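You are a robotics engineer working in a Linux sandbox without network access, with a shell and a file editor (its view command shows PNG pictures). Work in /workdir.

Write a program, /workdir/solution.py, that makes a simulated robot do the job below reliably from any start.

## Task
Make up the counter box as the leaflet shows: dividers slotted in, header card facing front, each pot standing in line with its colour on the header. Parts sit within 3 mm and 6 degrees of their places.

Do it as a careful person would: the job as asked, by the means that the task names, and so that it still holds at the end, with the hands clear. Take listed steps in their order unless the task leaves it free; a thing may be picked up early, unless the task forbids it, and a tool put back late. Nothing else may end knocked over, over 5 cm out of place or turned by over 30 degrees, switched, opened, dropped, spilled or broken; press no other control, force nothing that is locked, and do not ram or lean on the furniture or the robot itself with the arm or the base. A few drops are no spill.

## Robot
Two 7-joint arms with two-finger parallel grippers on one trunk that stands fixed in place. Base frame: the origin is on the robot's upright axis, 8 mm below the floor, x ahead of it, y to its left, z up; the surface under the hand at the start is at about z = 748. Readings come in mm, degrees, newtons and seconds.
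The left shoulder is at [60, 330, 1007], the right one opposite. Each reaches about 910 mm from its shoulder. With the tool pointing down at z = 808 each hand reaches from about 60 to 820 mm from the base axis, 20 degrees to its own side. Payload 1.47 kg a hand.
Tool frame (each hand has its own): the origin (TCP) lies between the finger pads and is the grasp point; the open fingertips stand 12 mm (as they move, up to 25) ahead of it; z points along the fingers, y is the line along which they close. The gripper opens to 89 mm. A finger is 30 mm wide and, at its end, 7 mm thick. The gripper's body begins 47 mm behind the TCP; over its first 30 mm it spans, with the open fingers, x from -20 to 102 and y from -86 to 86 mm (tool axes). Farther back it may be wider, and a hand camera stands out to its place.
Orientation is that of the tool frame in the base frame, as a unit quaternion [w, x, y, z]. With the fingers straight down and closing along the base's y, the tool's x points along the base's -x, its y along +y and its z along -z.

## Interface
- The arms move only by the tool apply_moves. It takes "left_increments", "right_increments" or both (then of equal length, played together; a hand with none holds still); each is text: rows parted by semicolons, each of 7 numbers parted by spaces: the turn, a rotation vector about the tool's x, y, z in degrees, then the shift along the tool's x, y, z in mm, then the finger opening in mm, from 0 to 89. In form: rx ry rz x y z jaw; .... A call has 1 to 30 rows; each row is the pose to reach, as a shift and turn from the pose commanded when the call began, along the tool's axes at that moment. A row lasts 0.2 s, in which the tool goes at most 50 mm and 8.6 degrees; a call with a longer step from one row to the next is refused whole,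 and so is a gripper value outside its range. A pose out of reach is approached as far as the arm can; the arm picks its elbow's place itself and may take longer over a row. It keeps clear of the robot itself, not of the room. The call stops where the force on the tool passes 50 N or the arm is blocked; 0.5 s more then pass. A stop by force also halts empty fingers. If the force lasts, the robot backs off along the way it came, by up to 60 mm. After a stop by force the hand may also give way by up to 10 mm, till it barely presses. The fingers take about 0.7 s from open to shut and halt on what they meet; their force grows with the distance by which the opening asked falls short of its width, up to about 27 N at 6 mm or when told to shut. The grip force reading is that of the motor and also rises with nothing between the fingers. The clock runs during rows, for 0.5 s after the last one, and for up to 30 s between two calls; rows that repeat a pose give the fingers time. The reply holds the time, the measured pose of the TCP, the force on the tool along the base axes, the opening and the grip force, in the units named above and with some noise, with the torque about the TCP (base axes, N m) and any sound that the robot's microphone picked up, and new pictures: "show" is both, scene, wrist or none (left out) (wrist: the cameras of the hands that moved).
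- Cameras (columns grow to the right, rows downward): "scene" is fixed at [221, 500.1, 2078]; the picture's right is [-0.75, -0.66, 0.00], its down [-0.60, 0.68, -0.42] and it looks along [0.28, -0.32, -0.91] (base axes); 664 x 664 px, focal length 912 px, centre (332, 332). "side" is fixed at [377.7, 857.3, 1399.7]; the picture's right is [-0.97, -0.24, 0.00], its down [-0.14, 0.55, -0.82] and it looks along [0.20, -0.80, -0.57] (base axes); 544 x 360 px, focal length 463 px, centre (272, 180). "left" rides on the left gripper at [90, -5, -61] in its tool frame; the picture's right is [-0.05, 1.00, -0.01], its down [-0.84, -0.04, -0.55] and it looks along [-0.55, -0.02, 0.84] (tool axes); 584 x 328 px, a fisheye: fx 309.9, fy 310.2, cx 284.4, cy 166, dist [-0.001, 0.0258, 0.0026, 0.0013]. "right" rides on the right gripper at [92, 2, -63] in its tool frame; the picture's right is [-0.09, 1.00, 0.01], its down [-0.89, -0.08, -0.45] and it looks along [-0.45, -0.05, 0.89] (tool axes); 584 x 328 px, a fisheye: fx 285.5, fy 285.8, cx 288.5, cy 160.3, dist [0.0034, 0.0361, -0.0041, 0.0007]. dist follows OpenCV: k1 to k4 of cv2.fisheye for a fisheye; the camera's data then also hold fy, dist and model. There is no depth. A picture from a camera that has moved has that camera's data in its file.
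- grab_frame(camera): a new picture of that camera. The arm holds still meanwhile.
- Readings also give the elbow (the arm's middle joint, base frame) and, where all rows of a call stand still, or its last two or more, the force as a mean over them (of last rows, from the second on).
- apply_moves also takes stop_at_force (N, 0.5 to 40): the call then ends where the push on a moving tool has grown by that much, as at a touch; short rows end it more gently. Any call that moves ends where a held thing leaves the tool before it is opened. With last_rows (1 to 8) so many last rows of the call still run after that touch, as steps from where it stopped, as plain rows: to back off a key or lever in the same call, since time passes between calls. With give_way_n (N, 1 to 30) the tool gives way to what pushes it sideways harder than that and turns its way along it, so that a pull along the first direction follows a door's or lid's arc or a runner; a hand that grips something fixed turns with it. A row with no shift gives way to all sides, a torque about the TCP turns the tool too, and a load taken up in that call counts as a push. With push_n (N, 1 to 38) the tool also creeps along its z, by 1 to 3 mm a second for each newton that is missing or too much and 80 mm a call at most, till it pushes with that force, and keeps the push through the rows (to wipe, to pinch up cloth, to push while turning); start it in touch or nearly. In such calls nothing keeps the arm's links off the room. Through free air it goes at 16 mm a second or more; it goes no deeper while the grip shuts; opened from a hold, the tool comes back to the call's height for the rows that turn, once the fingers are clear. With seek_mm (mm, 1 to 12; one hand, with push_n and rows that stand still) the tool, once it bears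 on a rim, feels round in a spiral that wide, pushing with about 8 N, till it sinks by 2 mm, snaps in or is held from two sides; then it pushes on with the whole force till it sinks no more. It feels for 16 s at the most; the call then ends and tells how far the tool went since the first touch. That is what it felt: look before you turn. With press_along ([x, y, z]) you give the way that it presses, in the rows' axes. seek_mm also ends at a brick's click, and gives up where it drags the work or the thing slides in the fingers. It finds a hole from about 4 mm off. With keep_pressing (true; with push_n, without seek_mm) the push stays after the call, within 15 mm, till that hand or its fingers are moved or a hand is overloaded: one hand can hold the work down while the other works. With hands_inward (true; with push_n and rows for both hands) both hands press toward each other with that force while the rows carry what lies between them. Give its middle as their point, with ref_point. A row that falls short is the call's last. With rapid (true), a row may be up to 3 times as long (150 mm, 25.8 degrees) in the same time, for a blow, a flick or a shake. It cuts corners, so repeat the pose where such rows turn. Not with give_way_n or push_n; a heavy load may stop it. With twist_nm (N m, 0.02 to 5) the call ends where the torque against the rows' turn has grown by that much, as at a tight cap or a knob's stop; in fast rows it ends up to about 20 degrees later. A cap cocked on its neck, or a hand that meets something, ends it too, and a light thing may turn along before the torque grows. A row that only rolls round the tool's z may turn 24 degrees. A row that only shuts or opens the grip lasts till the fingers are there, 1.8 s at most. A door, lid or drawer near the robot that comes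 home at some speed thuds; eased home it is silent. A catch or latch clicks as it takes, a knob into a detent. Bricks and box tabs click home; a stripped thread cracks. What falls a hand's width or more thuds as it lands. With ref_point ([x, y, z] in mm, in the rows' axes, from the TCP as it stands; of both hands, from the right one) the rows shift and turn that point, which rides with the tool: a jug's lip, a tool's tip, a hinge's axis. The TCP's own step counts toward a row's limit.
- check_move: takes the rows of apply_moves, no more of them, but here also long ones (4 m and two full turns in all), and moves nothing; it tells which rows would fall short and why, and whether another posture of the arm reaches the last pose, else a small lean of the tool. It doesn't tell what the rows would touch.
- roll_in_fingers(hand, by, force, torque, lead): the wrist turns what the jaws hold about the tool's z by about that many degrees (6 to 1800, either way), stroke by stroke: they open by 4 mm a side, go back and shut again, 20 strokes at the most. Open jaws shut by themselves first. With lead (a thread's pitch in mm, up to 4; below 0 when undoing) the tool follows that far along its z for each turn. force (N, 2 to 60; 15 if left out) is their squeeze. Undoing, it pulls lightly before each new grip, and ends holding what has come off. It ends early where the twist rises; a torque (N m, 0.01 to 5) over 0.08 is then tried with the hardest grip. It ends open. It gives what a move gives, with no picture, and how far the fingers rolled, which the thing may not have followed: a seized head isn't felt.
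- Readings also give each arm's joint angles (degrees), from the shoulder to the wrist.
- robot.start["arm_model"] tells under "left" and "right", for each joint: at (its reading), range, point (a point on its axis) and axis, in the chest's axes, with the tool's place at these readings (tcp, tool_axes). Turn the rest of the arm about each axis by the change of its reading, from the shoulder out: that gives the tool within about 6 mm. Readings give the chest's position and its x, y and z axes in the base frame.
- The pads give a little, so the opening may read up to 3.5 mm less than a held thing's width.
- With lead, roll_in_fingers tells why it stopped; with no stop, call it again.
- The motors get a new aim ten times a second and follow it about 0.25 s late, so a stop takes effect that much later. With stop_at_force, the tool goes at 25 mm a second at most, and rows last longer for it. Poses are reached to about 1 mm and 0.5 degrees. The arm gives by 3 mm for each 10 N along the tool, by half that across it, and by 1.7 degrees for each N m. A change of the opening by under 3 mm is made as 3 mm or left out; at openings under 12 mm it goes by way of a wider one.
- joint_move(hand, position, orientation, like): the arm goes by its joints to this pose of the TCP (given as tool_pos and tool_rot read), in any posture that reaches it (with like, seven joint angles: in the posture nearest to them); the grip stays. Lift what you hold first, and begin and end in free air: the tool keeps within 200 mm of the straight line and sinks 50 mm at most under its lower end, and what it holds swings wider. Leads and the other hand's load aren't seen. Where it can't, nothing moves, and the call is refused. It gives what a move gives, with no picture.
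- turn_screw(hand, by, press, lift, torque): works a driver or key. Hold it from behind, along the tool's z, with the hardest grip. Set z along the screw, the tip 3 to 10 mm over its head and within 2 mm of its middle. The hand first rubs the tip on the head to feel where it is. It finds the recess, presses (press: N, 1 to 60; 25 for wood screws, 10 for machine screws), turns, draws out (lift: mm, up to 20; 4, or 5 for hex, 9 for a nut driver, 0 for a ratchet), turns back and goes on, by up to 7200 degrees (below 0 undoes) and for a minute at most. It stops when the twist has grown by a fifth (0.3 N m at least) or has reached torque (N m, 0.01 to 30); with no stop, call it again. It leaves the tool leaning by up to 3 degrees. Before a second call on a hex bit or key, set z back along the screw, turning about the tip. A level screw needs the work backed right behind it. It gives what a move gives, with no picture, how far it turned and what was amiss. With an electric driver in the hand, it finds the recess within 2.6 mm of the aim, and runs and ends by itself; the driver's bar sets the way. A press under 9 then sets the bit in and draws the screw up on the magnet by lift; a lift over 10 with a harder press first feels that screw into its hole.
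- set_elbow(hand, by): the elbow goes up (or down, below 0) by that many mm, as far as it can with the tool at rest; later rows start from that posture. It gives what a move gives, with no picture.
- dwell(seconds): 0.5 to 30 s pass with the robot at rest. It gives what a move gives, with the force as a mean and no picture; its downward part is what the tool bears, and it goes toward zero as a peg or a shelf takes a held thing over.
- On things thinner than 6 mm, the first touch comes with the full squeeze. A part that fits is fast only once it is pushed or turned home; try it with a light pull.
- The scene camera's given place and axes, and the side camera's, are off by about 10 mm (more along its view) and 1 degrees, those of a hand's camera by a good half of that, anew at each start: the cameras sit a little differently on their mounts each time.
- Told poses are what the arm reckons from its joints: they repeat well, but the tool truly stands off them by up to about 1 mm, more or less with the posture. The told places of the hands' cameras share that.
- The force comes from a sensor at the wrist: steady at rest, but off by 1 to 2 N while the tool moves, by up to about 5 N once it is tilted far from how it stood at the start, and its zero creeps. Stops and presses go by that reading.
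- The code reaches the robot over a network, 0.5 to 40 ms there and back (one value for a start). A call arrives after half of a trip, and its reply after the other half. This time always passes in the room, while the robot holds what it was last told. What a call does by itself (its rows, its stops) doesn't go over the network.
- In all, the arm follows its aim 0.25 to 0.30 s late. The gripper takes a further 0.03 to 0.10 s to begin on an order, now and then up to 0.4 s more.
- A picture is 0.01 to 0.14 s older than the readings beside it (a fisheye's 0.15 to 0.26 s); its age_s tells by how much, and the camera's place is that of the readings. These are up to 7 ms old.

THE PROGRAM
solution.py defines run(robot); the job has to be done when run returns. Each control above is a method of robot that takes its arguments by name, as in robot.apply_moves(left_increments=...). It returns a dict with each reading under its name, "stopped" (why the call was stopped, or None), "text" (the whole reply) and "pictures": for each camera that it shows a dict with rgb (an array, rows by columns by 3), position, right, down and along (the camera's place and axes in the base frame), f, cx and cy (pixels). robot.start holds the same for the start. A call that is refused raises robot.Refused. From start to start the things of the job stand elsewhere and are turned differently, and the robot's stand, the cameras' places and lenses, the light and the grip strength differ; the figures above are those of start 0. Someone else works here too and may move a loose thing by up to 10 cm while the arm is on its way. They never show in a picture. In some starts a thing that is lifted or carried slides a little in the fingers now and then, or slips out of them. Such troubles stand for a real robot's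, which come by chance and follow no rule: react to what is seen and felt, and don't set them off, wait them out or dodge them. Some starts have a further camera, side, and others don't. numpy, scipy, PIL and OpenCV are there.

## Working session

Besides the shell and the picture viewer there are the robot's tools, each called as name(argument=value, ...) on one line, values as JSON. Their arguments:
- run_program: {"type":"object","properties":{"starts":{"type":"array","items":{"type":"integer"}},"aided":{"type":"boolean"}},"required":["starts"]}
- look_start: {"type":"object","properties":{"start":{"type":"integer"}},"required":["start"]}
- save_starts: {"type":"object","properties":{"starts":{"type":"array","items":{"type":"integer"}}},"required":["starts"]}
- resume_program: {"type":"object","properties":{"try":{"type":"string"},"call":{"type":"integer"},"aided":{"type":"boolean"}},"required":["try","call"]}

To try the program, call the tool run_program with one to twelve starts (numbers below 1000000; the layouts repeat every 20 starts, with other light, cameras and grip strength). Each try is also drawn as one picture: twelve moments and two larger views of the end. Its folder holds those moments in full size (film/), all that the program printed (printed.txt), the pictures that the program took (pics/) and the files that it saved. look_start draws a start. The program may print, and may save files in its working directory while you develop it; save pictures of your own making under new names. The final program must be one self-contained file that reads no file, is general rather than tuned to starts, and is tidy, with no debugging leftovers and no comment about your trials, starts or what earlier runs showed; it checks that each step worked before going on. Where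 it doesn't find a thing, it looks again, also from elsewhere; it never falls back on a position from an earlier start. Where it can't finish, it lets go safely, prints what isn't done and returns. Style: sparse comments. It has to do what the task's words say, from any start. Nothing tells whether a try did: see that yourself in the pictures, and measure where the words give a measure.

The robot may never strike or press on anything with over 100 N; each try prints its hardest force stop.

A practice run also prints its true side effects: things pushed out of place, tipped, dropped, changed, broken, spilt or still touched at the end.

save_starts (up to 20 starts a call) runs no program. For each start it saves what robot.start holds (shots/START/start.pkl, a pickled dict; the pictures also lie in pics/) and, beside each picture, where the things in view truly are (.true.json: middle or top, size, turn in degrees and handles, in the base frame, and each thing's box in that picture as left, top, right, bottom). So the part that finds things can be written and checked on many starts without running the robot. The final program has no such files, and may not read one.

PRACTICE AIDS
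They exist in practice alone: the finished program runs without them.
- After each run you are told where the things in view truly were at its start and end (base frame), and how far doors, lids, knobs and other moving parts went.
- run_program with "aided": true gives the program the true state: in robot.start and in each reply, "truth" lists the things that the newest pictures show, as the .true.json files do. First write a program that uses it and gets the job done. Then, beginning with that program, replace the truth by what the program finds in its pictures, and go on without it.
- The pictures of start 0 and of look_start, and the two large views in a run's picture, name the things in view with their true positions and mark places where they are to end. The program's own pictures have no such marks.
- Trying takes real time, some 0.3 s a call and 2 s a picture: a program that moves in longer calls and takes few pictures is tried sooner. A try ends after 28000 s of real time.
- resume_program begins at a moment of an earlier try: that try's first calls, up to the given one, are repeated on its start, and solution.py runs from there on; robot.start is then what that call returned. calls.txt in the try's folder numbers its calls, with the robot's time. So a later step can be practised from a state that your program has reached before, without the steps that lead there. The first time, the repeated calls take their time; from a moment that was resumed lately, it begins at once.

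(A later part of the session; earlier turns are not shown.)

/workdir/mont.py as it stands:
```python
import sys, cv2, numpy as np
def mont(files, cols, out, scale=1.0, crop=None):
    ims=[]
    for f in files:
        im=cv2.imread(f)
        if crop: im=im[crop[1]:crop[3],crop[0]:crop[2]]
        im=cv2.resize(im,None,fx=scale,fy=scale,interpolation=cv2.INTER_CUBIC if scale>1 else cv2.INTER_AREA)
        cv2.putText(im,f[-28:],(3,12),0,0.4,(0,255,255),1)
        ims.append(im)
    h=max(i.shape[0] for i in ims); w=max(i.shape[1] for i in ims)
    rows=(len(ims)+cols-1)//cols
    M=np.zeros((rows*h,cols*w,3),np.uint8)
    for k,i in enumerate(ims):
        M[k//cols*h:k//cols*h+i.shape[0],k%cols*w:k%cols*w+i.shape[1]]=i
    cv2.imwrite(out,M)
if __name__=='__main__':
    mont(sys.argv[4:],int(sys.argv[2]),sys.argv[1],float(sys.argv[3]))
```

View /workdir/tmp/a.png

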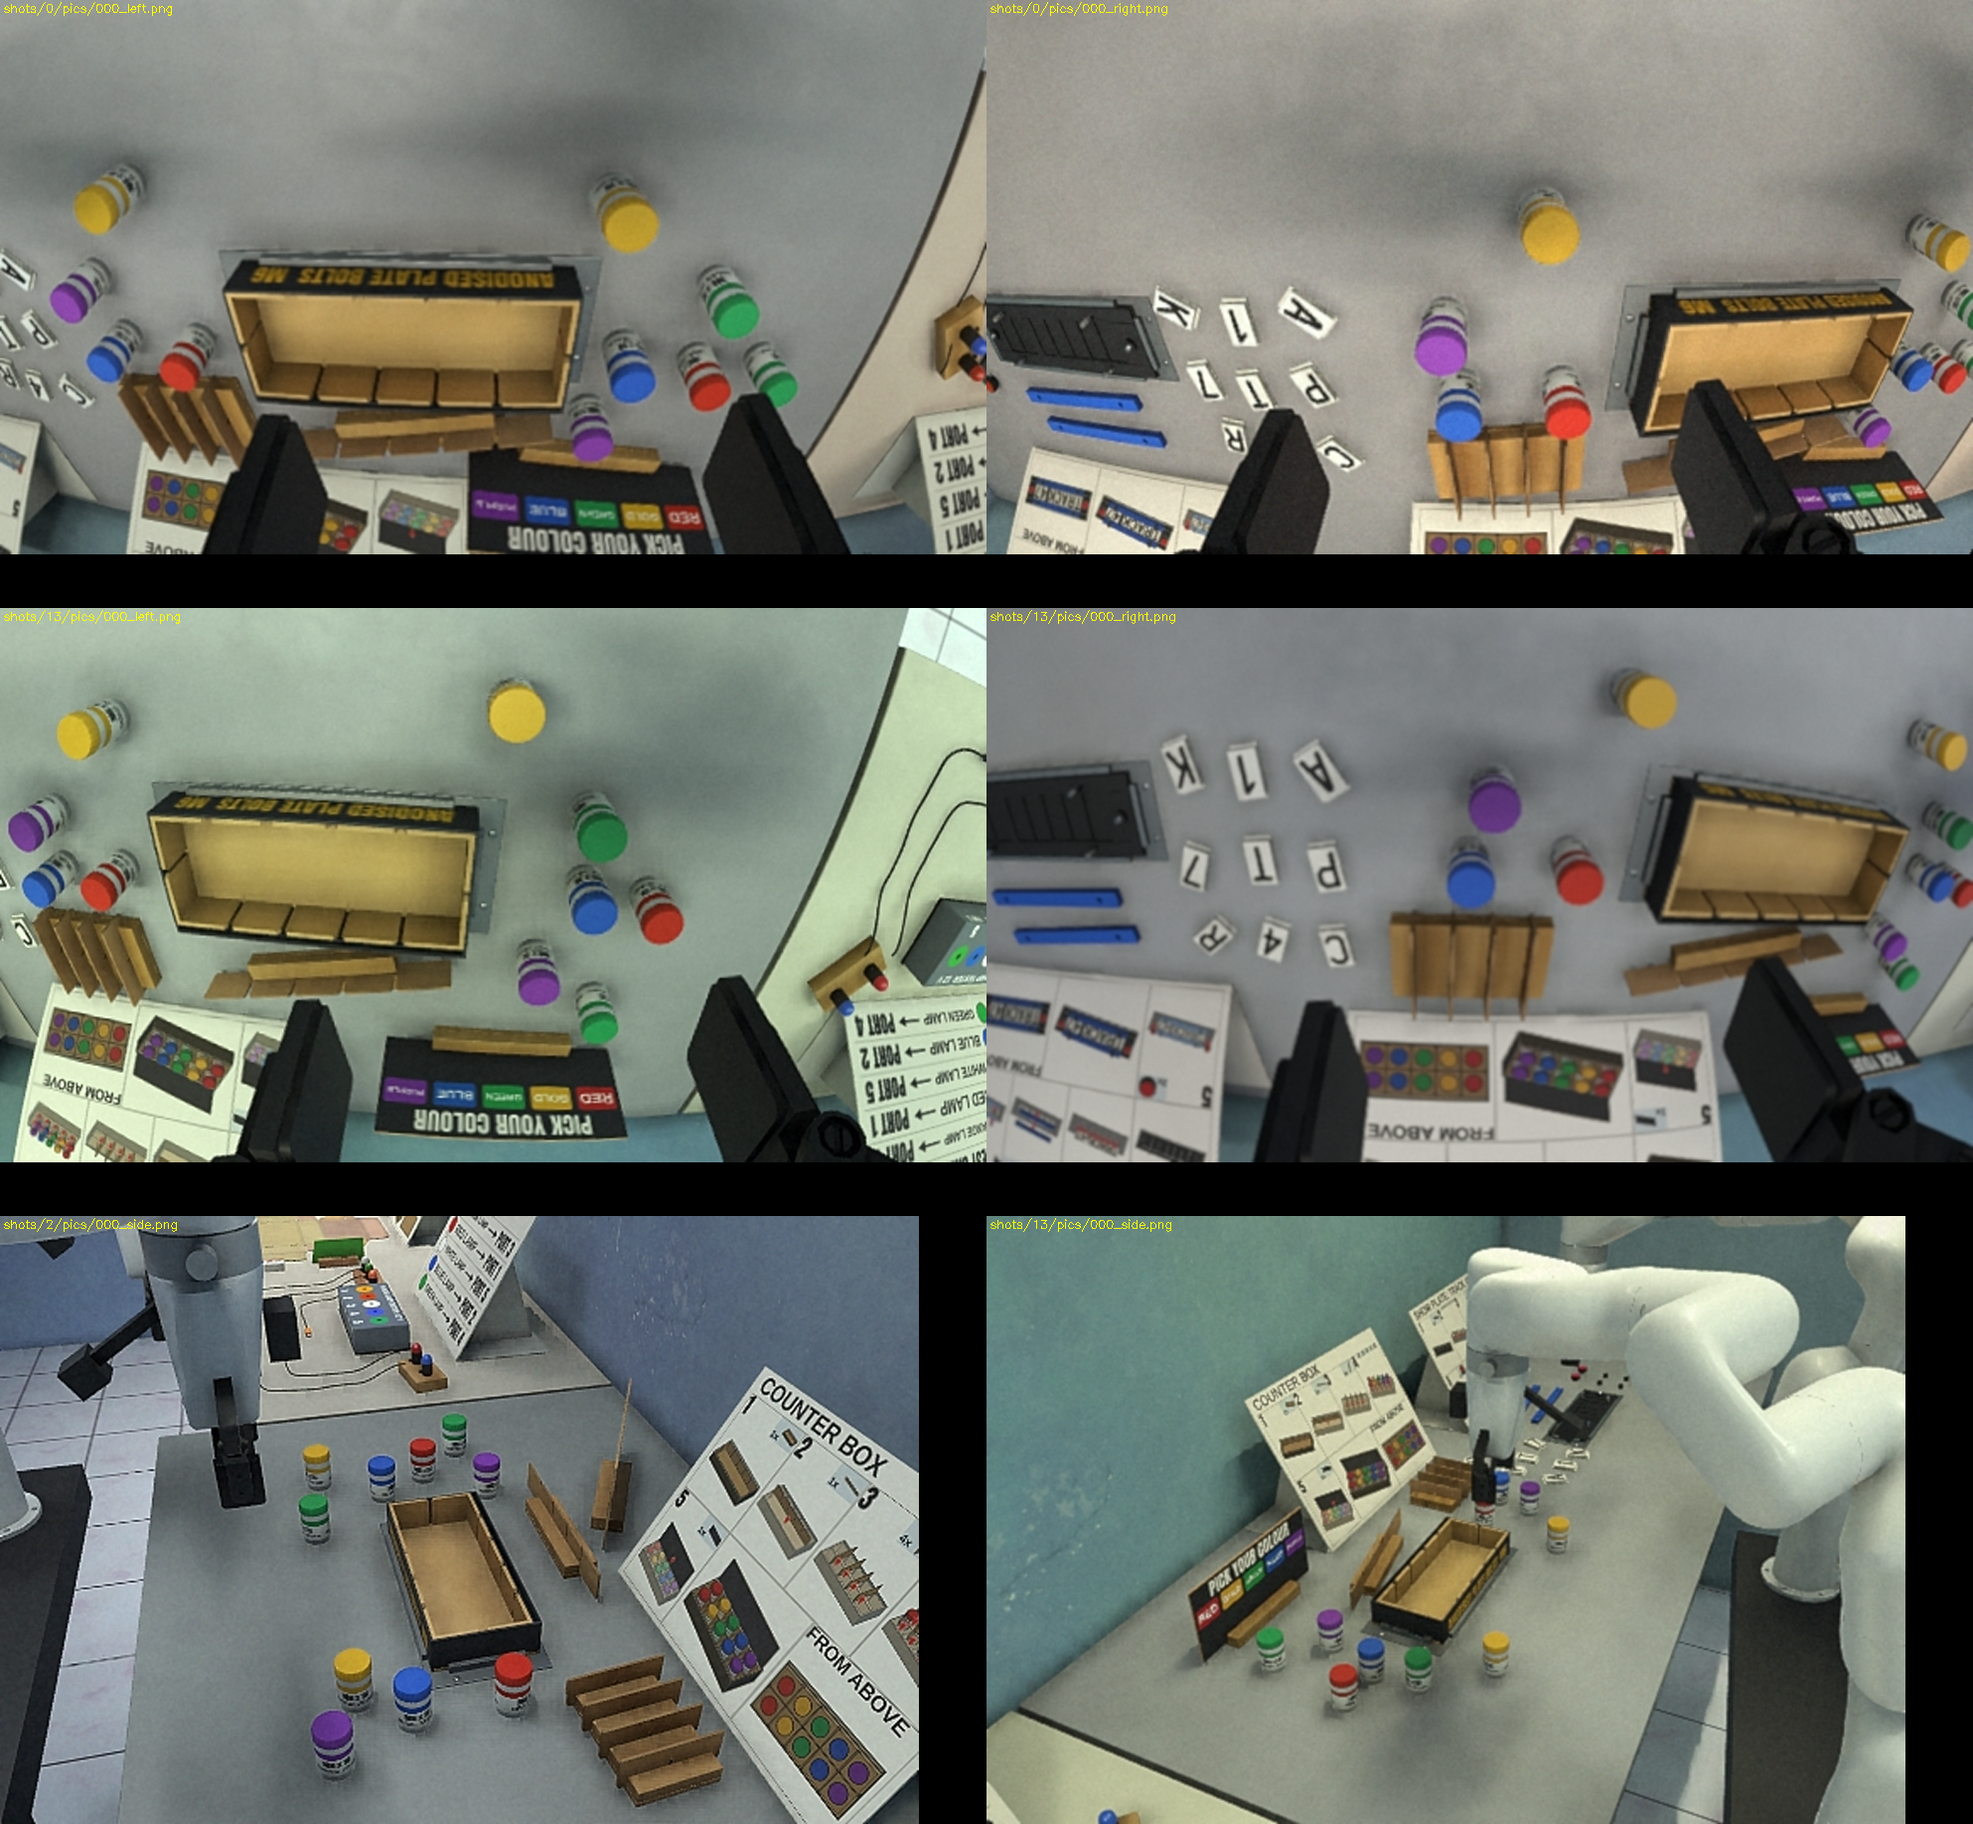

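```bash
cd /workdir; cat > dev.py <<'E'
import numpy as np, pickle, cv2
from scipy.spatial.transform import Rotation as Ro
np.set_printoptions(precision=2,suppress=True,linewidth=200)
def qmat(q): return Ro.from_quat([q[1],q[2],q[3],q[0]]).as_matrix()
def rz(a): return Ro.from_euler('z',a,degrees=True).as_matrix()
def ry(a): return Ro.from_euler('y',a,degrees=True).as_matrix()
def rx(a): return Ro.from_euler('x',a,degrees=True).as_matrix()
DOWN=np.diag([-1.,1,-1])
def camR(p):
    M=np.c_[p['right'],p['down'],p['along']]
    u,_,v=np.linalg.svd(M); return u@v
def project(p,X):
    X=np.atleast_2d(X); c=(X-p['position'])@camR(p)
    if p.get('model')=='fisheye':
        r=np.hypot(c[:,0],c[:,1]); t=np.arctan2(r,c[:,2]); k=p['dist']
        td=t*(1+k[0]*t**2+k[1]*t**4+k[2]*t**6+k[3]*t**8); s=td/np.maximum(r,1e-9)
        return np.c_[p['cx']+p['f']*c[:,0]*s,p['cy']+p['fy']*c[:,1]*s]
    return np.c_[p['cx']+p['f']*c[:,0]/c[:,2],p['cy']+p['f']*c[:,1]/c[:,2]]
def rays(p,uv):
    uv=np.atleast_2d(uv).astype(float)
    x=(uv[:,0]-p['cx'])/p['f']; y=(uv[:,1]-p['cy'])/p.get('fy',p['f'])
    if p.get('model')=='fisheye':
        td=np.hypot(x,y); t=td.copy(); k=p['dist']
        for _ in range(10): t=td/(1+k[0]*t**2+k[1]*t**4+k[2]*t**6+k[3]*t**8)
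        s=np.sin(t)/np.maximum(td,1e-9); d=np.c_[x*s,y*s,np.cos(t)]
    else:
        d=np.c_[x,y,np.ones(len(x))]; d/=np.linalg.norm(d,axis=1)[:,None]
    return d@camR(p).T
def onplane(p,uv,z):
    d=rays(p,uv); return p['position']+d*((z-p['position'][2])/d[:,2])[:,None]
def ortho(p,o,ex,ey,w,h,res):
    a=(np.arange(int(w/res))+.5)*res-w/2; b=(np.arange(int(h/res))+.5)*res-h/2
    A,B=np.meshgrid(a,b); X=np.array(o)+A.reshape(-1,1)*ex+B.reshape(-1,1)*ey
    uv=project(p,X).astype(np.float32).reshape(len(b),len(a),2)
    return cv2.remap(p['rgb'],uv[...,0],uv[...,1],cv2.INTER_CUBIC)
class Bot:
    def __init__(s,robot):
        s.r=robot; s.last=robot.start; s.jaw={h:robot.start[h+'_finger_gap'] for h in('left','right')}; s.log=[]
    def pose(s,h): return np.array(s.last[h+'_tool_pos']),qmat(s.last[h+'_tool_rot'])
    def say(s,h,tag=''):
        r=s.last; p,R=s.pose(h)
        print(tag,h,'t',r['clock'],p,'z',R[:,2].round(3),'y',R[:,1].round(3),'F',r[h+'_wrist_force'],'T',r[h+'_torque'],'gap',r[h+'_finger_gap'],r[h+'_finger_force'],'J',r[h+'_joint angles'],r['stopped'])
    def go(s,h,p=None,R=None,jaw=None,step=40,hold=0,**kw):
        for _ in range(4):
            p0,R0=s.pose(h)
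            if p is None:p=p0
            if R is None:R=R0
            if jaw is not None:s.jaw[h]=jaw
            d=R0.T@(np.array(p)-p0); w=Ro.from_matrix(R0.T@R).as_rotvec(degrees=True)
            n=max(1,int(np.ceil(max(np.linalg.norm(d)/step,np.linalg.norm(w)/8))))
            ks=list(range(1,n+1))+[n]*hold
            rows=';'.join(' '.join(f'{v:.3f}' for v in [*(w*k/n),*(d*k/n),s.jaw[h]]) for k in ks[:30])
            s.last=s.r.apply_moves(**{h+'_increments':rows},**kw)
            if len(ks)<=30 or s.last['stopped']:break
        return s.last
    def snap(s,cam,tag=''):
        r=s.r.grab_frame(camera=cam); p=dict(r['pictures'][cam]); p['tag']=tag; p['cam']=cam
        p['read']={k:v for k,v in s.last.items() if k not in('pictures',)}
        p['keys']=list(r)
        s.log.append(p); return p
    def save(s): pickle.dump(s.log,open('log.pkl','wb'))
E
python3 -c "
from dev import *
d=pickle.load(open('shots/0/start.pkl','rb'))
p=d['pictures']['left']
print(onplane(p,np.array([[235,295],[577,308],[562,405],[262,400]])/1.7,792))
"
cat > solution.py <<'E'
import sys,os
sys.path.insert(0,'/workdir')
from dev import *
def run(robot):
    print(os.getcwd(), [m for m in dir(robot) if not m.startswith('_')])
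    b=Bot(robot)
    b.go('right',[420,-400,1020],DOWN); b.say('right')
    print(b.last['text']); print(list(b.last))
    for tag,p,R in [('a',[640,70,960],DOWN),('b',[640,70,880],DOWN),('c',[620,170,850],DOWN),('d',[690,120,850],DOWN),('e',[620,170,870],rz(-90)@DOWN),('f',[620,170,870],rz(90)@DOWN),('g',[680,120,900],rz(0)@DOWN@ry(25)),('h',[620,120,900],rz(0)@DOWN@ry(-25)),('i',[700,250,900],rz(0)@DOWN@ry(-15))]:
        b.go('left',p,R,hold=1); b.say('left',tag); b.snap('left',tag)
        b.go('left',p,R,hold=1); b.say('left',tag)
    b.snap('scene')
    r=robot.check_move(left_increments='0 0 0 -100 0 0 89; 0 0 0 -200 0 0 89'); print(r)
    b.go('left',[500,200,950],DOWN,jaw=0,hold=3); b.say('left'); b.snap('left','shut'); b.snap('side')
    b.go('left',jaw=40,hold=3); b.say('left'); b.snap('left','40')
    b.save()
E
```

```text
[[551.59 -45.63 792.  ]
 [575.66 218.45 792.  ]
 [680.02 212.02 792.  ]
 [667.83 -59.01 792.  ]]
```

run_program(starts=[0], aided=true)

```text
start 0: the program ran to its end; ended at 36 s after 35 calls; force stops 0; side effects: none; picture: runs/002_start0/film.png
truly, at the start (base frame, mm): long divider middle [744.0, 78.0, 773.0], turned 95.0 degrees; short divider middle [727.0, -124.0, 773.0], turned -180.0 degrees; short divider middle [727.0, -160.0, 773.0], turned -180.0 degrees; short divider middle [727.0, -196.0, 773.0], turned -180.0 degrees; short divider middle [727.0, -232.0, 773.0], turned 180.0 degrees; header card middle [815.0, 257.0, 817.0], turned -106.0 degrees; red bolt pot middle [672.0, 351.0, 777.0], turned -114.0 degrees; red bolt pot middle [629.0, -125.0, 777.0], turned -72.0 degrees; gold bolt pot middle [464.0, -139.0, 777.0], turned -39.0 degrees; gold bolt pot middle [503.0, 254.0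, 777.0], turned 1.0 degrees; green bolt pot middle [587.0, 354.0, 777.0], turned 60.0 degrees; green bolt pot middle [679.0, 426.0, 777.0], turned 136.0 degrees; blue bolt pot middle [623.0, -215.0, 777.0], turned 116.0 degrees; blue bolt pot middle [651.0, 275.0, 777.0], turned 168.0 degrees; purple bolt pot middle [731.0, 248.0, 777.0], turned -164.0 degrees; purple bolt pot middle [550.0, -220.0, 777.0], turned -108.0 degrees
truly, at the end (base frame, mm): long divider middle [744.0, 78.0, 773.0], turned 95.0 degrees; short divider middle [727.0, -124.0, 773.0], turned -180.0 degrees; short divider middle [727.0, -160.0, 773.0], turned -180.0 degrees; short divider middle [727.0, -196.0, 773.0], turned -180.0 degrees; short divider middle [727.0, -232.0, 773.0], turned 180.0 degrees; header card middle [815.0, 257.0, 817.0], turned -106.0 degrees; red bolt pot middle [672.0, 351.0, 777.0], turned -114.0 degrees; red bolt pot middle [629.0, -125.0, 777.0], turned -72.0 degrees; gold bolt pot middle [464.0, -139.0, 777.0], turned -39.0 degrees; gold bolt pot middle [503.0, 254.0, 777.0], turned 1.0 degrees; green bolt pot middle [587.0, 354.0, 777.0], turned 60.0 degrees; green bolt pot middle [679.0, 426.0, 777.0], turned 136.0 degrees; blue bolt pot middle [623.0, -215.0, 777.0], turned 116.0 degrees; blue bolt pot middle [651.0, 275.0, 777.0], turned 168.0 degrees; purple bolt pot middle [731.0, 248.0, 777.0], turned -164.0 degrees; purple bolt pot middle [550.0, -220.0, 777.0], turned -108.0 degrees
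ider', 'centre': [727.0, -124.0, 773.0], 'size': [110.0, 3.0, 38.0], 'yaw': -180.0, 'tilt': 0, 'foot_top_z': [754.0, 792.0]}, {'name': 'short divider', 'centre': [727.0, -160.0, 773.0], 'size': [110.0, 3.0, 38.0], 'yaw': -180.0, 'tilt': 0, 'foot_top_z': [754.0, 792.0]}, {'name': 'short divider', 'centre': [727.0, -196.0, 773.0], 'size': [110.0, 3.0, 38.0], 'yaw': -180.0, 'tilt': 0, 'foot_top_z': [754.0, 792.0]}, {'name': 'short divider', 'centre': [727.0, -232.0, 773.0], 'size': [110.0, 3.0, 38.0], 'yaw': 180.0, 'tilt': 0, 'foot_top_z': [754.0, 792.0]}, {'name': 'header card', 'centre': [815.0, 257.0, 817.0], 'size': [268.0, 3.0, 125.0], 'yaw': -106.0, 'tilt': 2, 'foot_top_z': [754.0, 879.0]}, {'name': 'red bolt pot', 'centre': [672.0, 351.0, 777.0], 'size': [38.0, 38.0, 58.0], 'yaw': -114.0, 'tilt': 0, 'foot_top_z': [748.0, 806.0]}, {'name': 'red bolt pot', 'centre': [629.0, -125.0, 777.0], 'size': [38.0, 38.0, 58.0], 'yaw': -72.0, 'tilt': 0, 'foot_top_z': [748.0, 806.0]}, {'name': 'gold bolt pot', 'centre': [464.0, -139.0, 777.0], 'size': [38.0, 38.0, 58.0], 'yaw': -39.0, 'tilt': 0, 'foot_top_z': [748.0, 806.0]}, {'name': 'gold bolt pot', 'centre': [503.0, 254.0, 777.0], 'size': [38.0, 38.0, 58.0], 'yaw': 1.0, 'tilt': 0, 'foot_top_z': [748.0, 806.0]}, {'name': 'green bolt pot', 'centre': [587.0, 354.0, 777.0], 'size': [38.0, 38.0, 58.0], 'yaw': 60.0, 'tilt': 0, 'foot_top_z': [748.0, 806.0]}, {'name': 'green bolt pot', 'centre': [679.0, 426.0, 777.0], 'size': [38.0, 38.0, 58.0], 'yaw': 136.0, 'tilt': 0, 'foot_top_z': [748.0, 806.0]}, {'name': 'blue bolt pot', 'centre': [623.0, -215.0, 777.0], 'size': [38.0, 38.0, 58.0], 'yaw': 116.0, 'tilt': 0, 'foot_top_z': [748.0, 806.0]}, {'name': 'blue bolt pot', 'centre': [651.0, 275.0, 777.0], 'size': [38.0, 38.0, 58.0], 'yaw': 168.0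, 'tilt': 0, 'foot_top_z': [748.0, 806.0]}, {'name': 'purple bolt pot', 'centre': [731.0, 248.0, 777.0], 'size': [38.0, 38.0, 58.0], 'yaw': -164.0, 'tilt': 0, 'foot_top_z': [748.0, 806.0]}, {'name': 'purple bolt pot', 'centre': [550.0, -220.0, 777.0], 'size': [38.0, 38.0, 58.0], 'yaw': -108.0, 'tilt': 0, 'foot_top_z': [748.0, 806.0]}], 'pictures': {}}
 left t 34.0 [500.7 199.9 949.9] z [ 0.  0. -1.] y [0. 1. 0.] F [0.3, -0.1, -0.2] T [0.01, 0.03, 0.0] gap 0.0 21.7 J [-52.9, 81.9, 113.7, 114.2, -72.2, 107.8, -114.1] None
 left t 35.8 [500.8 199.9 949.9] z [ 0.  0. -1.] y [0. 1. 0.] F [0.3, 0.0, -0.1] T [0.0, 0.03, 0.0] gap 40.0 0.1 J [-52.9, 81.9, 113.7, 114.2, -72.2, 107.8, -114.1] None
```

```bash
cd /workdir; ls runs/002_start0 runs/002_start0/pics | head -60; cut -c1-420 runs/002_start0/printed.txt; head -20 runs/002_start0/calls.txt | cut -c1-200
```

```text
runs/002_start0:
calls.txt
film
film.png
log.pkl
pics
printed.txt
solution.py

runs/002_start0/pics:
000_left.json
000_left.png
000_right.json
000_right.png
000_scene.json
000_scene.png
000_side.json
000_side.png
003_left.json
003_left.png
007_left.json
007_left.png
010_left.json
010_left.png
013_left.json
013_left.png
017_left.json
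017_left.png
021_left.json
021_left.png
024_left.json
024_left.png
028_left.json
028_left.png
031_left.json
031_left.png
033_scene.json
033_scene.png
036_left.json
036_left.png
037_side.json
037_side.png
039_left.json
039_left.png
/workdir/runs/002_start0 ['Refused', 'start']
 right t 1.8 [ 420.  -399.5 1020.4] z [ 0.  0. -1.] y [0. 1. 0.] F [0.2, 0.3, 0.0] T [-0.04, 0.03, 0.0] gap 88.7 0.1 J [52.0, -37.0, -49.3, 127.9, -27.6, 79.6, -165.4] None
clock: 1.8
left_tool_pos: [432.9, 164.0, 1047.2]
left_tool_rot: [0.0, 0.0, 1.0, 0.0]
left_wrist_force: [0.0, 0.2, 0.0]
left_torque: [-0.03, -0.01, -0.01]
left_finger_gap: 88.7
left_finger_force: 0.0
left_joint angles: [39.8, -14.3, -14.0, 118.2, -3.5, 75.7, -152.9]
left_elbow: [51.0, 353.9, 1304.0]
right_tool_pos: [420.0, -399.5, 1020.4]
right_tool_rot: [0.0, 0.0, 1.0, 0.001]
right_wrist_force: [0.2, 0.3, 0.0]
right_torque: [-0.04, 0.03, 0.0]
right_finger_gap: 88.7
right_finger_force: 0.1
right_joint angles: [52.0, -37.0, -49.3, 127.9, -27.6, 79.6, -165.4]
right_elbow: [0.1, -471.9, 1261.0]
right joints allow a turn about the tool's z of: [360.0, -50.0]
chest position: [0.3, 0.1, 1007.1]
chest axes: [[1.0, -0.0001, 0.0], [0.0001, 1.0, 0.0], [0.0, 0.0, 1.0]]
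['stopped', 'text', 'clock', 'left_tool_pos', 'left_tool_rot', 'left_wrist_force', 'left_torque', 'left_finger_gap', 'left_finger_force', 'left_joint angles', 'left_elbow', 'right_tool_pos', 'right_tool_rot', 'right_wrist_force', 'right_torque', 'right_finger_gap', 'right_finger_force', 'right_joint angles', 'right_elbow', "right joints allow a turn about the tool's z of", 'chest position', 'chest axes', 'truth', 'pi
a left t 4.0 [640.1  70.  959.2] z [ 0.  0. -1.] y [0. 1. 0.] F [-0.2, -0.3, -0.1] T [0.04, -0.02, 0.01] gap 88.7 0.2 J [32.7, 35.0, -12.9, 70.4, 7.6, 75.5, -159.9] None
a left t 5.0 [639.8  69.9 960.6] z [ 0.  0. -1.] y [0. 1. 0.] F [0.0, 0.0, -0.1] T [-0.01, -0.01, 0.0] gap 88.7 0.0 J [32.7, 34.8, -12.9, 70.4, 7.6, 75.6, -159.9] None
b left t 6.4 [639.8  70.9 880.2] z [ 0.  0. -1.] y [0. 1. 0.] F [0.1, 0.0, 0.0] T [0.0, 0.01, 0.0] gap 88.7 0.1 J [33.9, 37.7, -13.7, 79.3, 9.2, 64.1, -161.1] None
b left t 7.4 [639.9  69.1 880.2] z [ 0.  0. -1.] y [0. 1. 0.] F [0.1, 0.0, -0.1] T [-0.01, 0.0, 0.0] gap 88.7 0.0 J [34.0, 37.8, -13.6, 79.1, 9.2, 64.1, -161.0] None
c left t 8.9 [619.3 170.  849.9] z [ 0. -0. -1.] y [-0.01  1.   -0.  ] F [0.2, -0.2, 0.1] T [0.03, 0.02, 0.0] gap 88.7 0.0 J [29.8, 29.3, -16.4, 98.4, 10.0, 53.7, -170.1] None
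c left t 9.9 [620.9 169.9 849.9] z [ 0.  0. -1.] y [0. 1. 0.] F [-0.4, 0.0, 0.0] T [0.0, -0.07, 0.0] gap 88.7 0.0 J [29.7, 29.6, -16.2, 97.9, 9.9, 53.9, -170.6] None
d left t 11.3 [689.6 120.  849.9] z [ 0.  0. -1.] y [0. 1. 0.] F [-0.3, -0.2, 0.3] T [0.02, -0.05, -0.01] gap 88.7 0.2 J [26.9, 46.2, -13.3, 70.1, 10.6, 64.9, -167.1] None
d left t 12.3 [690.2 120.7 849.9] z [ 0.  0. -1.] y [-0.  1.  0.] F [0.0, -0.2, 0.2] T [0.03, 0.0, 0.0] gap 88.7 0.0 J [26.9, 46.3, -13.4, 70.0, 10.7, 65.0, -166.7] None
e left t 15.2 [651.2 146.9 860.1] z [ 0.  0. -1.] y [0.74 0.67 0.  ] F [0.2, 0.1, -0.2] T [-0.02, 0.02, 0.0] gap 88.7 0.1 J [-28.0, 90.7, 106.1, 81.2, -93.5, 105.8, -175.4] None
e left t 16.8 [650.9 149.  860.2] z [ 0.  0. -1.] y [0.74 0.67 0.  ] F [0.1, 0.1, 0.0] T [-0.01, 0.01, 0.0] gap 88.7 0.0 J [-29.2, 87.4, 102.4, 81.6, -89.4, 102.7, -175.3] None
f left t 21.2 [620.  169.4 870.4] z [ 0.  0. -1.] y [-1.    0.01 -0.  ] F [-0.1, -0.2, -0.2] T [0.02, -0.03, 0.0] gap 88.7 0.1 J [-36.6, 86.1, 102.5, 91.3, -85.9, 102.5, -34.8] None
f left t 22.2 [620.2 169.5 870.4] z [-0.01 -0.   -1.  ] y [-1.   -0.    0.01] F [0.1, 0.1, 0.0] T [-0.02, 0.01, -0.01] gap 88.7 0.1 J [-36.5, 86.3, 102.6, 90.9, -85.6, 102.5, -34.6] None
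g left t 24.9 [662.7 134.2 892.3] z [-0.32 -0.07 -0.94] y [-0.4   0.91  0.07] F [-0.2, 0.0, 0.2] T [0.01, -0.05, -0.01] gap 88.7 0.0 J [4.8, 78.7, 97.8, 18.9, -81.0, 118.1, -126.8] None
g left t 25.7 [662.4 133.7 892.3] z [-0.32 -0.07 -0.94] y [-0.4   0.92  0.07] F [0.1, -0.2, 0.2] T [0.02, 0.0, -0.01] gap 88.7 0.1 J [4.5, 78.8, 97.7, 19.6, -80.8, 118.1, -126.9] None
h left t 28.0 [620.1 119.4 900.5] z [ 0.42 -0.   -0.91] y [ 0.  1. -0.] F [0.2, -0.1, -0.1] T [0.01, 0.02, 0.0] gap 88.7 0.2 J [-42.0, 83.4, 101.4, 111.5, -102.9, 89.3, -110.7] None
h left t 29.0 [619.4 120.6 900.4] z [ 0.42  0.01 -0.91] y [-0.01  1.    0.  ] F [0.2, -0.2, 0.0] T [0.03, 0.02, 0.01] gap 88.7 0.1 J [-42.0, 83.1, 101.2, 111.8, -103.2, 89.5, -110.0] None
i left t 30.6 [701.2 249.9 898.5] z [ 0.26 -0.   -0.97] y [ 0.  1. -0.] F [0.0, 0.1, 0.0] T [-0.02, -0.02, -0.01] gap 88.7 0.1 J [-44.4, 84.8, 102.1, 90.5, -95.3, 91.7, -134.2] None
i left t 31.6 [699.  249.6 901.1] z [ 0.26 -0.   -0.97] y [0. 1. 0.] F [-0.1, -0.1, -0.3] T [0.02, -0.03, 0.0] gap 88.7 0.1 J [-44.8, 84.5, 102.3, 91.0, -95.1, 91.8, -134.0] None
{'stopped': None, 'text': 'left hand would fall short: row 2 (row 2: the arm is stretched; short by 72.0 mm and 0.0 degrees; no clear posture reaches the last pose from here)', 'left hand would fall short': 'row 2 (row 2: the arm is stretched; short by 72.0 mm and 0.0 degrees; no clear posture reaches the last pose from here)', 'truth': [{'name': 'long divider', 'centre': [744.0, 78.0, 773.0], 'size': [269.0, 3.0, 38
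 left t 34.0 [500.7 199.9 949.9] z [ 0.  0. -1.] y [0. 1. 0.] F [0.3, -0.1, -0.2] T [0.01, 0.03, 0.0] gap 0.0 21.7 J [-52.9, 81.9, 113.7, 114.2, -72.2, 107.8, -114.1] None
 left t 35.8 [500.8 199.9 949.9] z [ 0.  0. -1.] y [0. 1. 0.] F [0.3, 0.0, -0.1] T [0.0, 0.03, 0.0] gap 40.0 0.1 J [-52.9, 81.9, 113.7, 114.2, -72.2, 107.8, -114.1] None
1 1.8 s apply_moves
2 4.0 s apply_moves
3 4.0 s grab_frame
4 5.0 s apply_moves
5 6.4 s apply_moves
6 6.4 s grab_frame
7 7.4 s apply_moves
8 8.9 s apply_moves
9 8.9 s grab_frame
10 9.9 s apply_moves
11 11.3 s apply_moves
12 11.3 s grab_frame
13 12.3 s apply_moves
14 15.2 s apply_moves
15 15.2 s grab_frame
16 16.8 s apply_moves
17 21.2 s apply_moves
18 21.2 s grab_frame
19 22.2 s apply_moves
20 24.9 s apply_moves
```

```bash
cd /workdir; python3 -c "
from mont import *
mont([f'runs/002_start0/pics/{n:03d}_left.png' for n in (3,7,10,13,21,28,36,39)],2,'tmp/a.png',1.65)
"; grep -n grab runs/002_start0/calls.txt | head -20
```

```text
3:3 4.0 s grab_frame
6:6 6.4 s grab_frame
9:9 8.9 s grab_frame
12:12 11.3 s grab_frame
15:15 15.2 s grab_frame
18:18 21.2 s grab_frame
21:21 24.9 s grab_frame
24:24 28.0 s grab_frame
27:27 30.6 s grab_frame
29:29 31.6 s grab_frame
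32:32 34.0 s grab_frame
33:33 34.1 s grab_frame
35:35 35.9 s grab_frame
```

View /workdir/tmp/a.png

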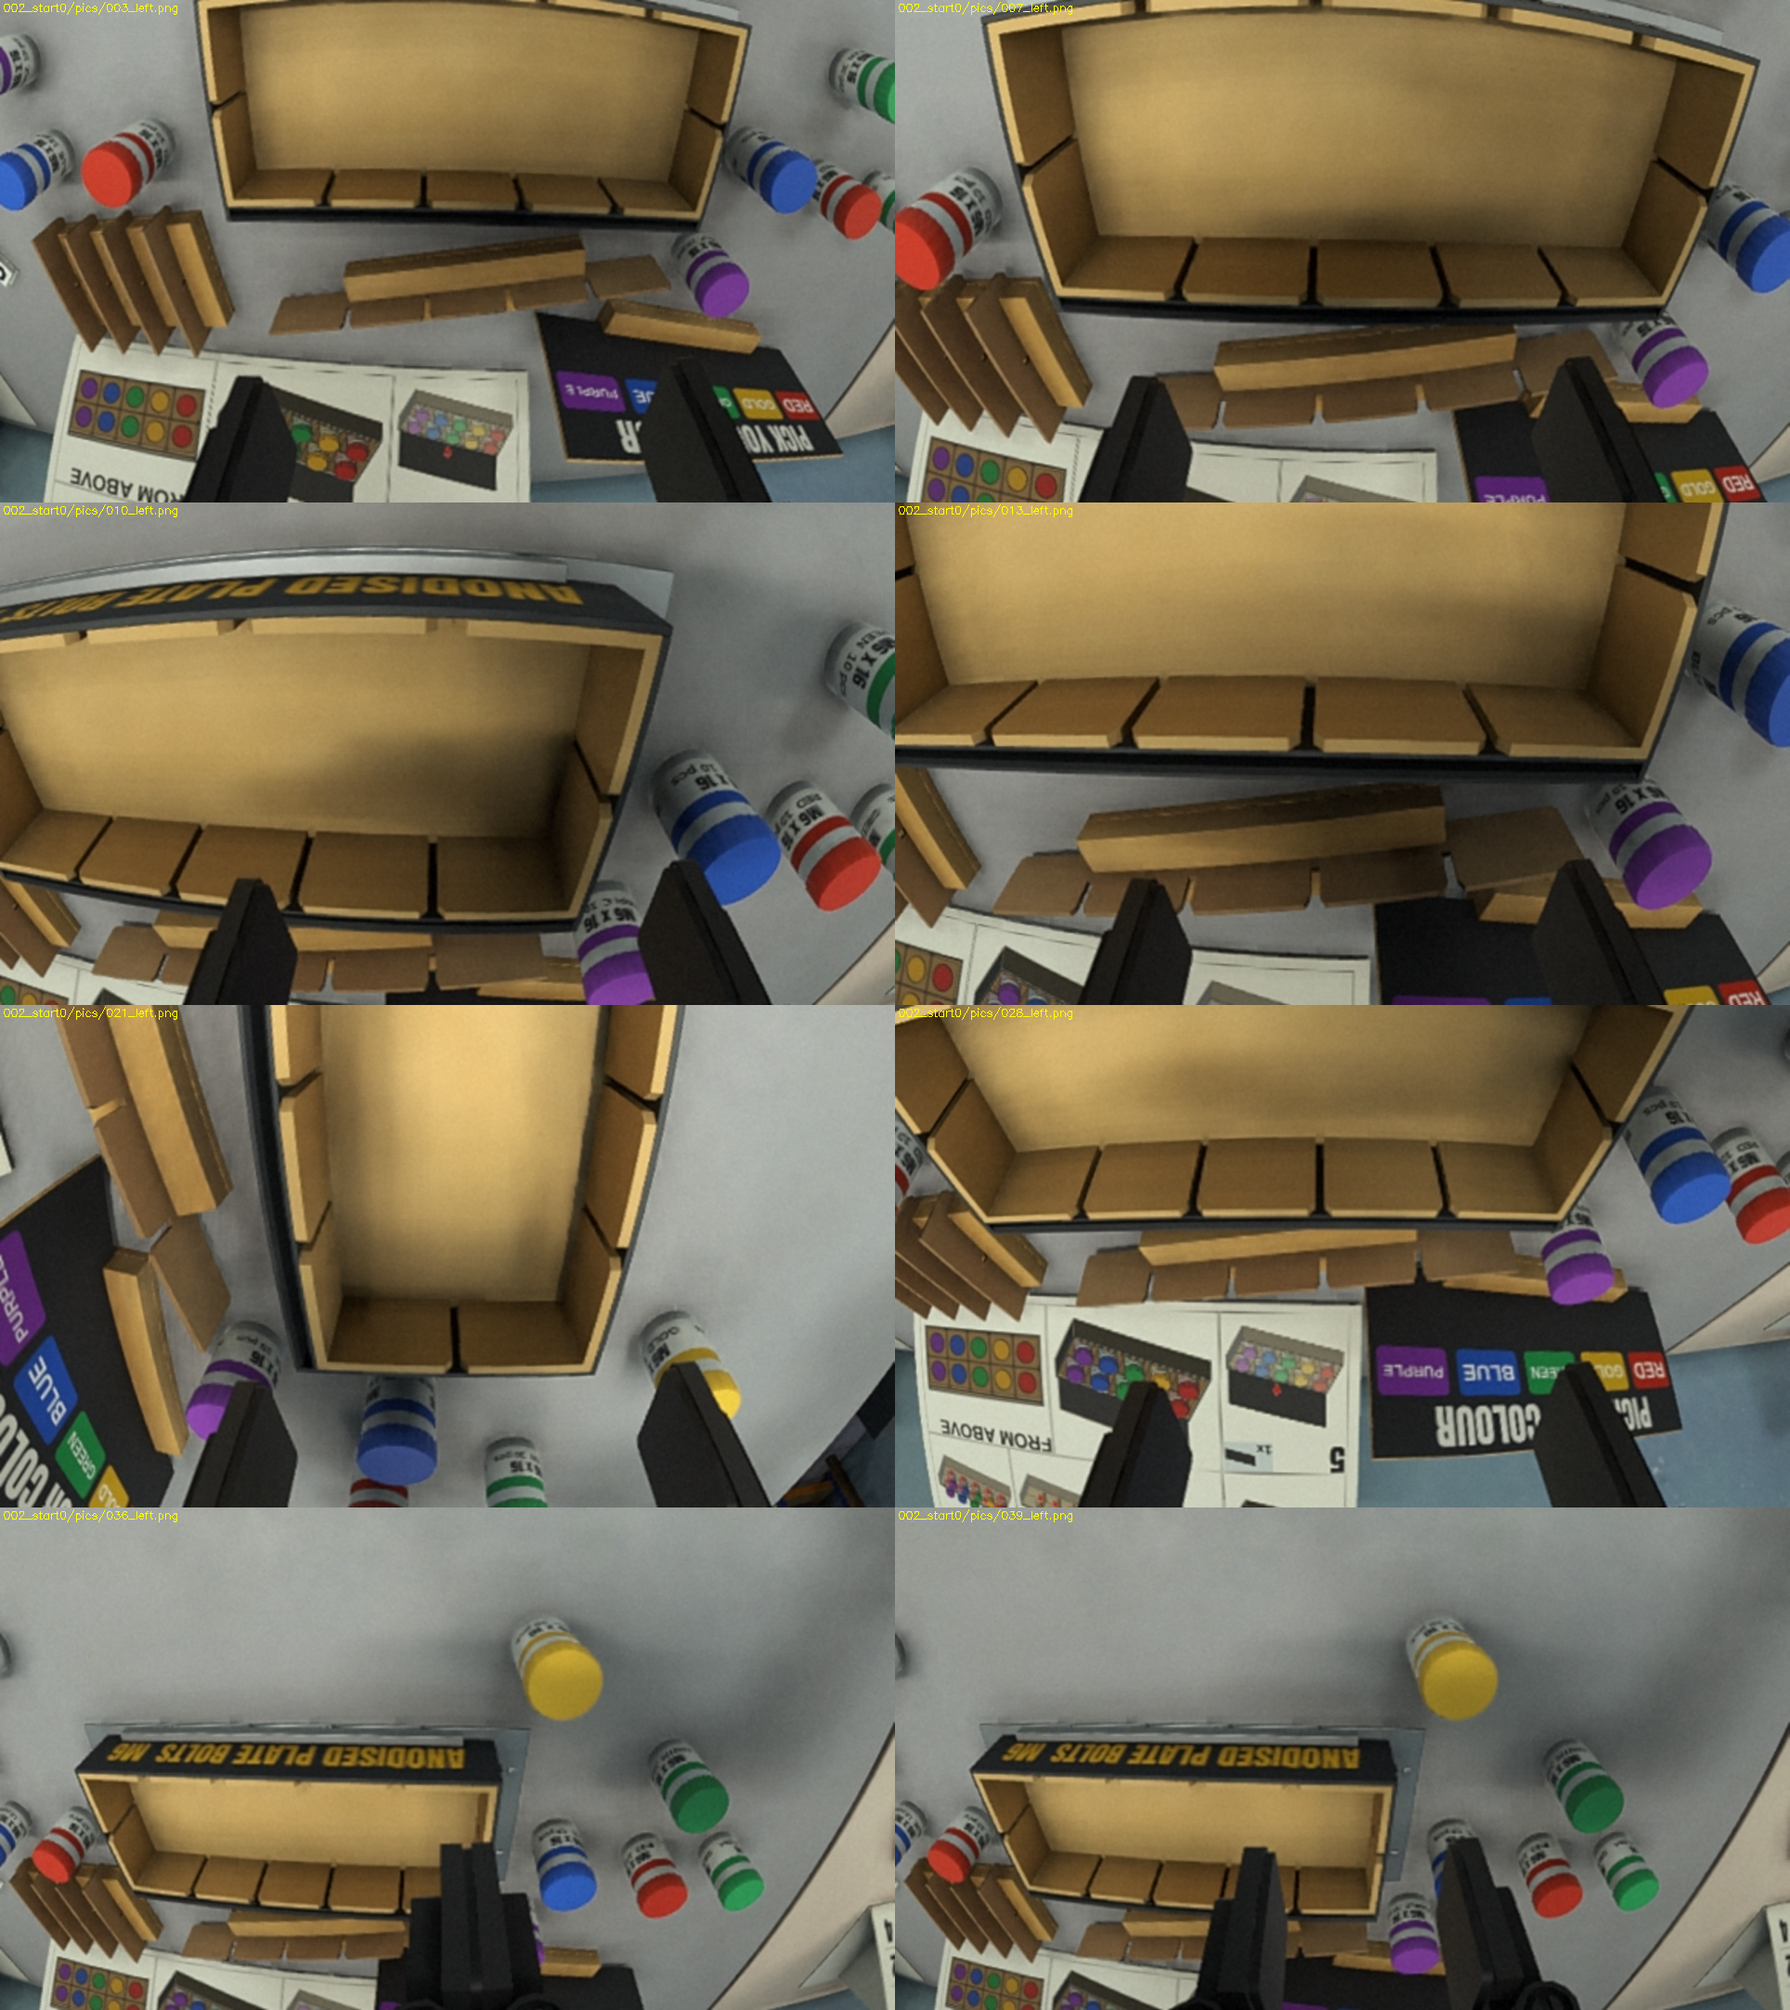

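```bash
cd /workdir; python3 -c "
import cv2,numpy as np
a=cv2.imread('runs/002_start0/pics/013_left.png')[20:270,230:560]
b=cv2.imread('runs/002_start0/pics/021_left.png')[0:250,130:460]
g=lambda im:(255*(im/255.)**0.55).astype(np.uint8)
cv2.imwrite('tmp/a.png',cv2.resize(np.vstack([g(a),g(b)]),None,fx=4,fy=4,interpolation=cv2.INTER_CUBIC))
"
```

```text
(no output)
```

View /workdir/tmp/a.png

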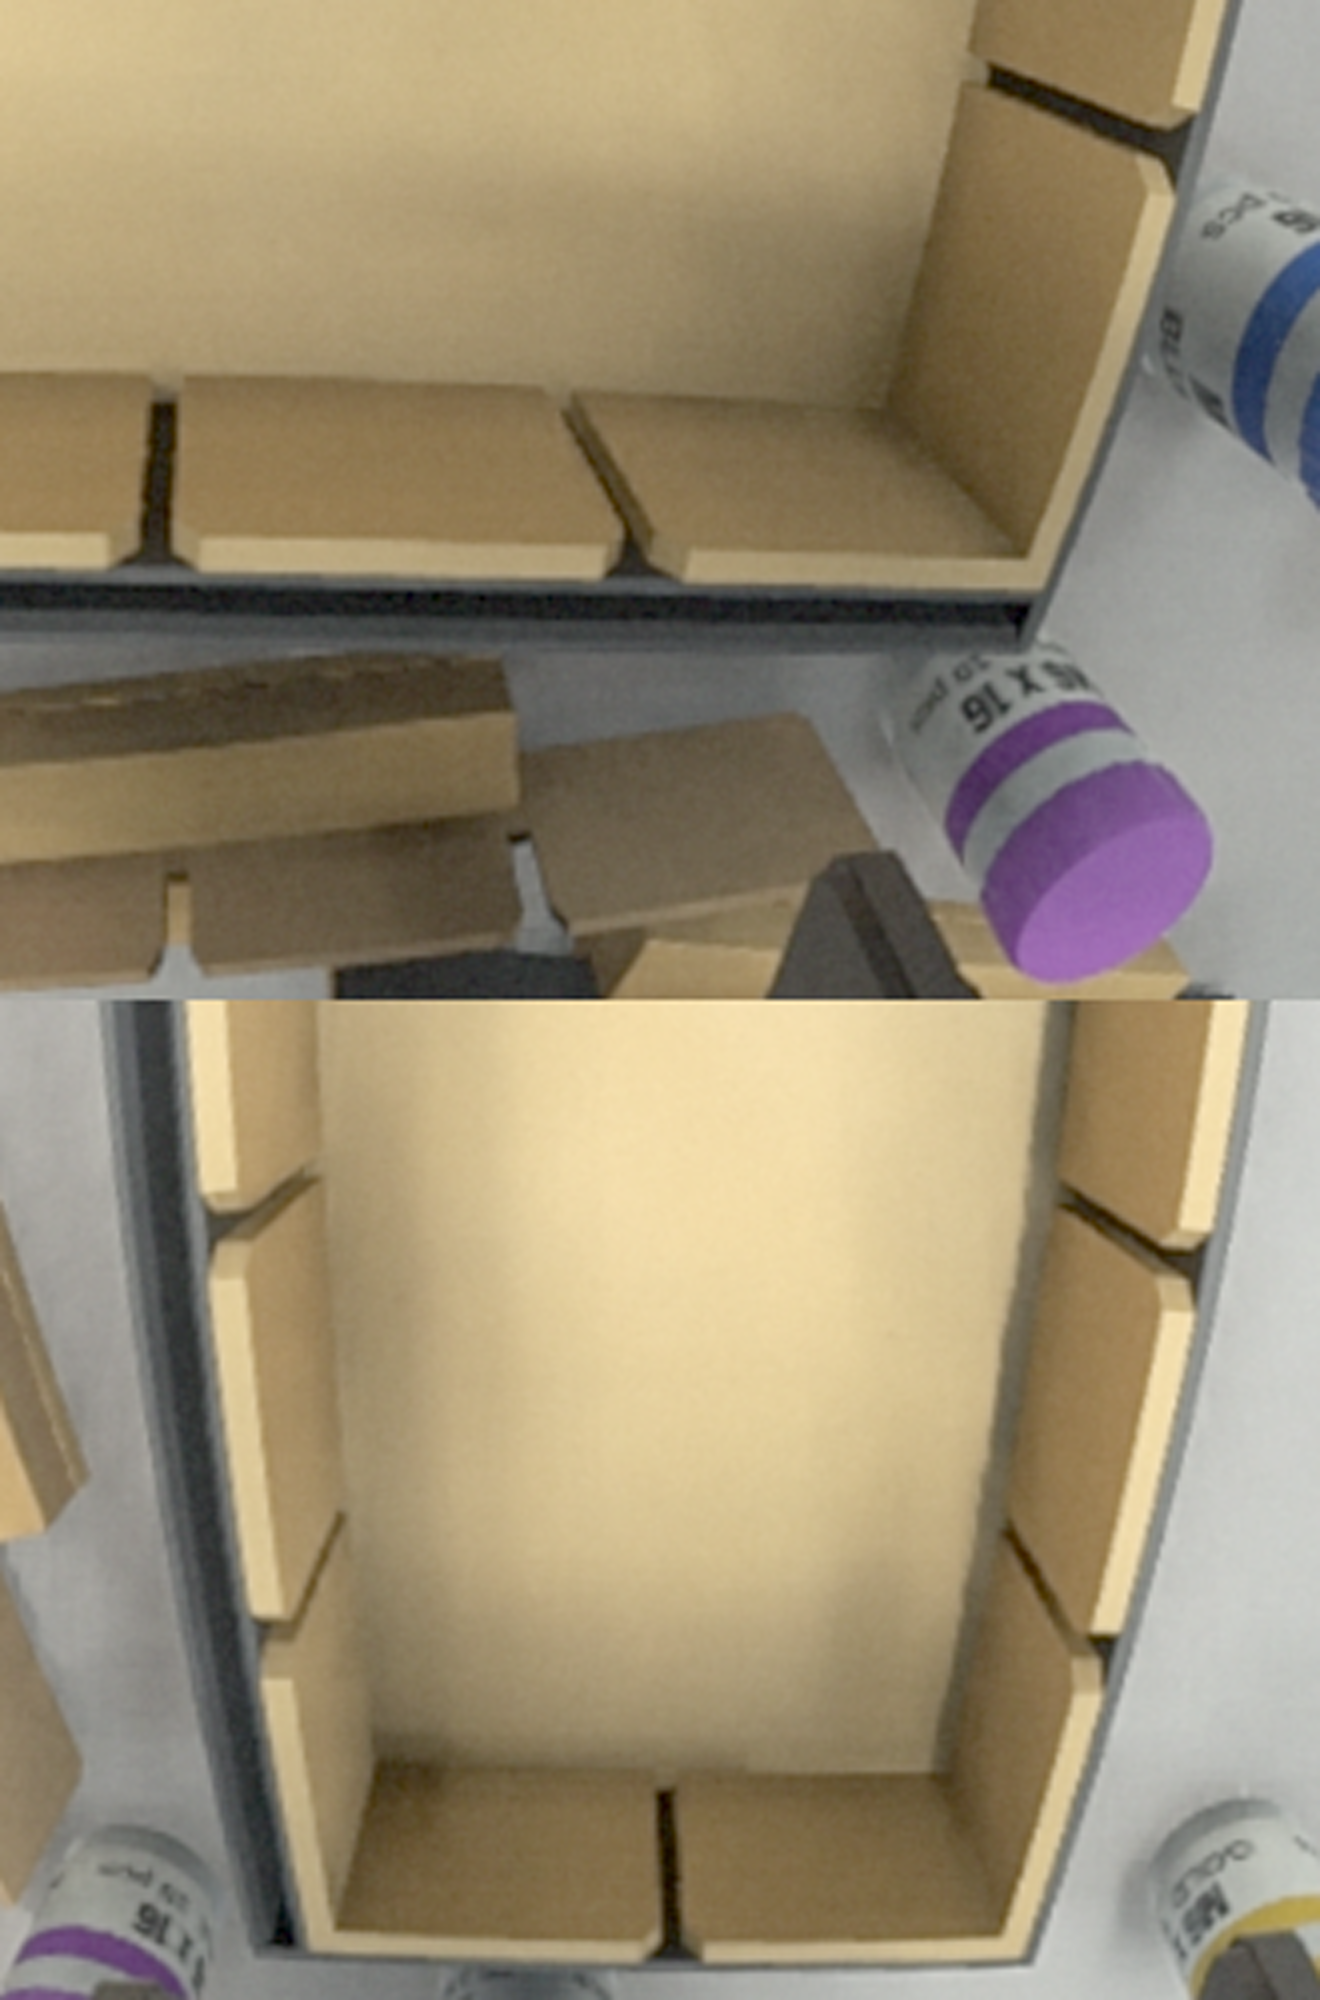

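```bash
cd /workdir; cat > fit0.py <<'E'
from dev import *
from scipy.optimize import least_squares
from scipy.ndimage import map_coordinates
import sys
L=[p for p in pickle.load(open('runs/002_start0/log.pkl','rb')) if p['cam']=='left']
for p in L:
    R=qmat(p['read']['left_tool_rot']); t=np.array(p['read']['left_tool_pos'])
    print(p['tag'],R.T@(p['position']-t),(R.T@p['along']).round(4).tolist(),p['age_s'])
ims=[]
for k in (0,1,2,5):
    ims.append(ortho(L[k],[618,82,792],np.array([0,-1.,0]),np.array([-1.,0,0]),330,180,.4))
M=np.vstack([np.hstack(ims[:2]),np.hstack(ims[2:])])
cv2.imwrite('tmp/a.png',M[...,::-1])
E
python3 fit0.py
```

```text
a [ 89.79  -6.78 -60.9 ] [-0.5457, -0.0195, 0.8377] 0.245
b [ 89.5  -6.9 -60.6] [-0.5461, -0.0202, 0.8375] 0.227
c [ 89.64  -6.58 -60.69] [-0.5457, -0.0199, 0.8378] 0.249
d [ 89.67  -6.66 -60.8 ] [-0.5455, -0.0203, 0.8379] 0.231
e [ 89.57  -6.74 -60.81] [-0.5456, -0.0204, 0.8378] 0.231
f [ 89.78  -6.91 -60.74] [-0.5469, -0.0179, 0.837] 0.239
g [ 89.76  -6.59 -60.49] [-0.5464, -0.0206, 0.8373] 0.239
h [ 89.56  -6.06 -60.63] [-0.5446, -0.0203, 0.8386] 0.231
i [ 89.66  -6.69 -60.74] [-0.5453, -0.0198, 0.838] 0.247
shut [ 89.48  -6.8  -60.38] [-0.5458, -0.0195, 0.8377] 0.223
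40 [ 89.58  -6.8  -60.38] [-0.5459, -0.0196, 0.8376] 0.254
```

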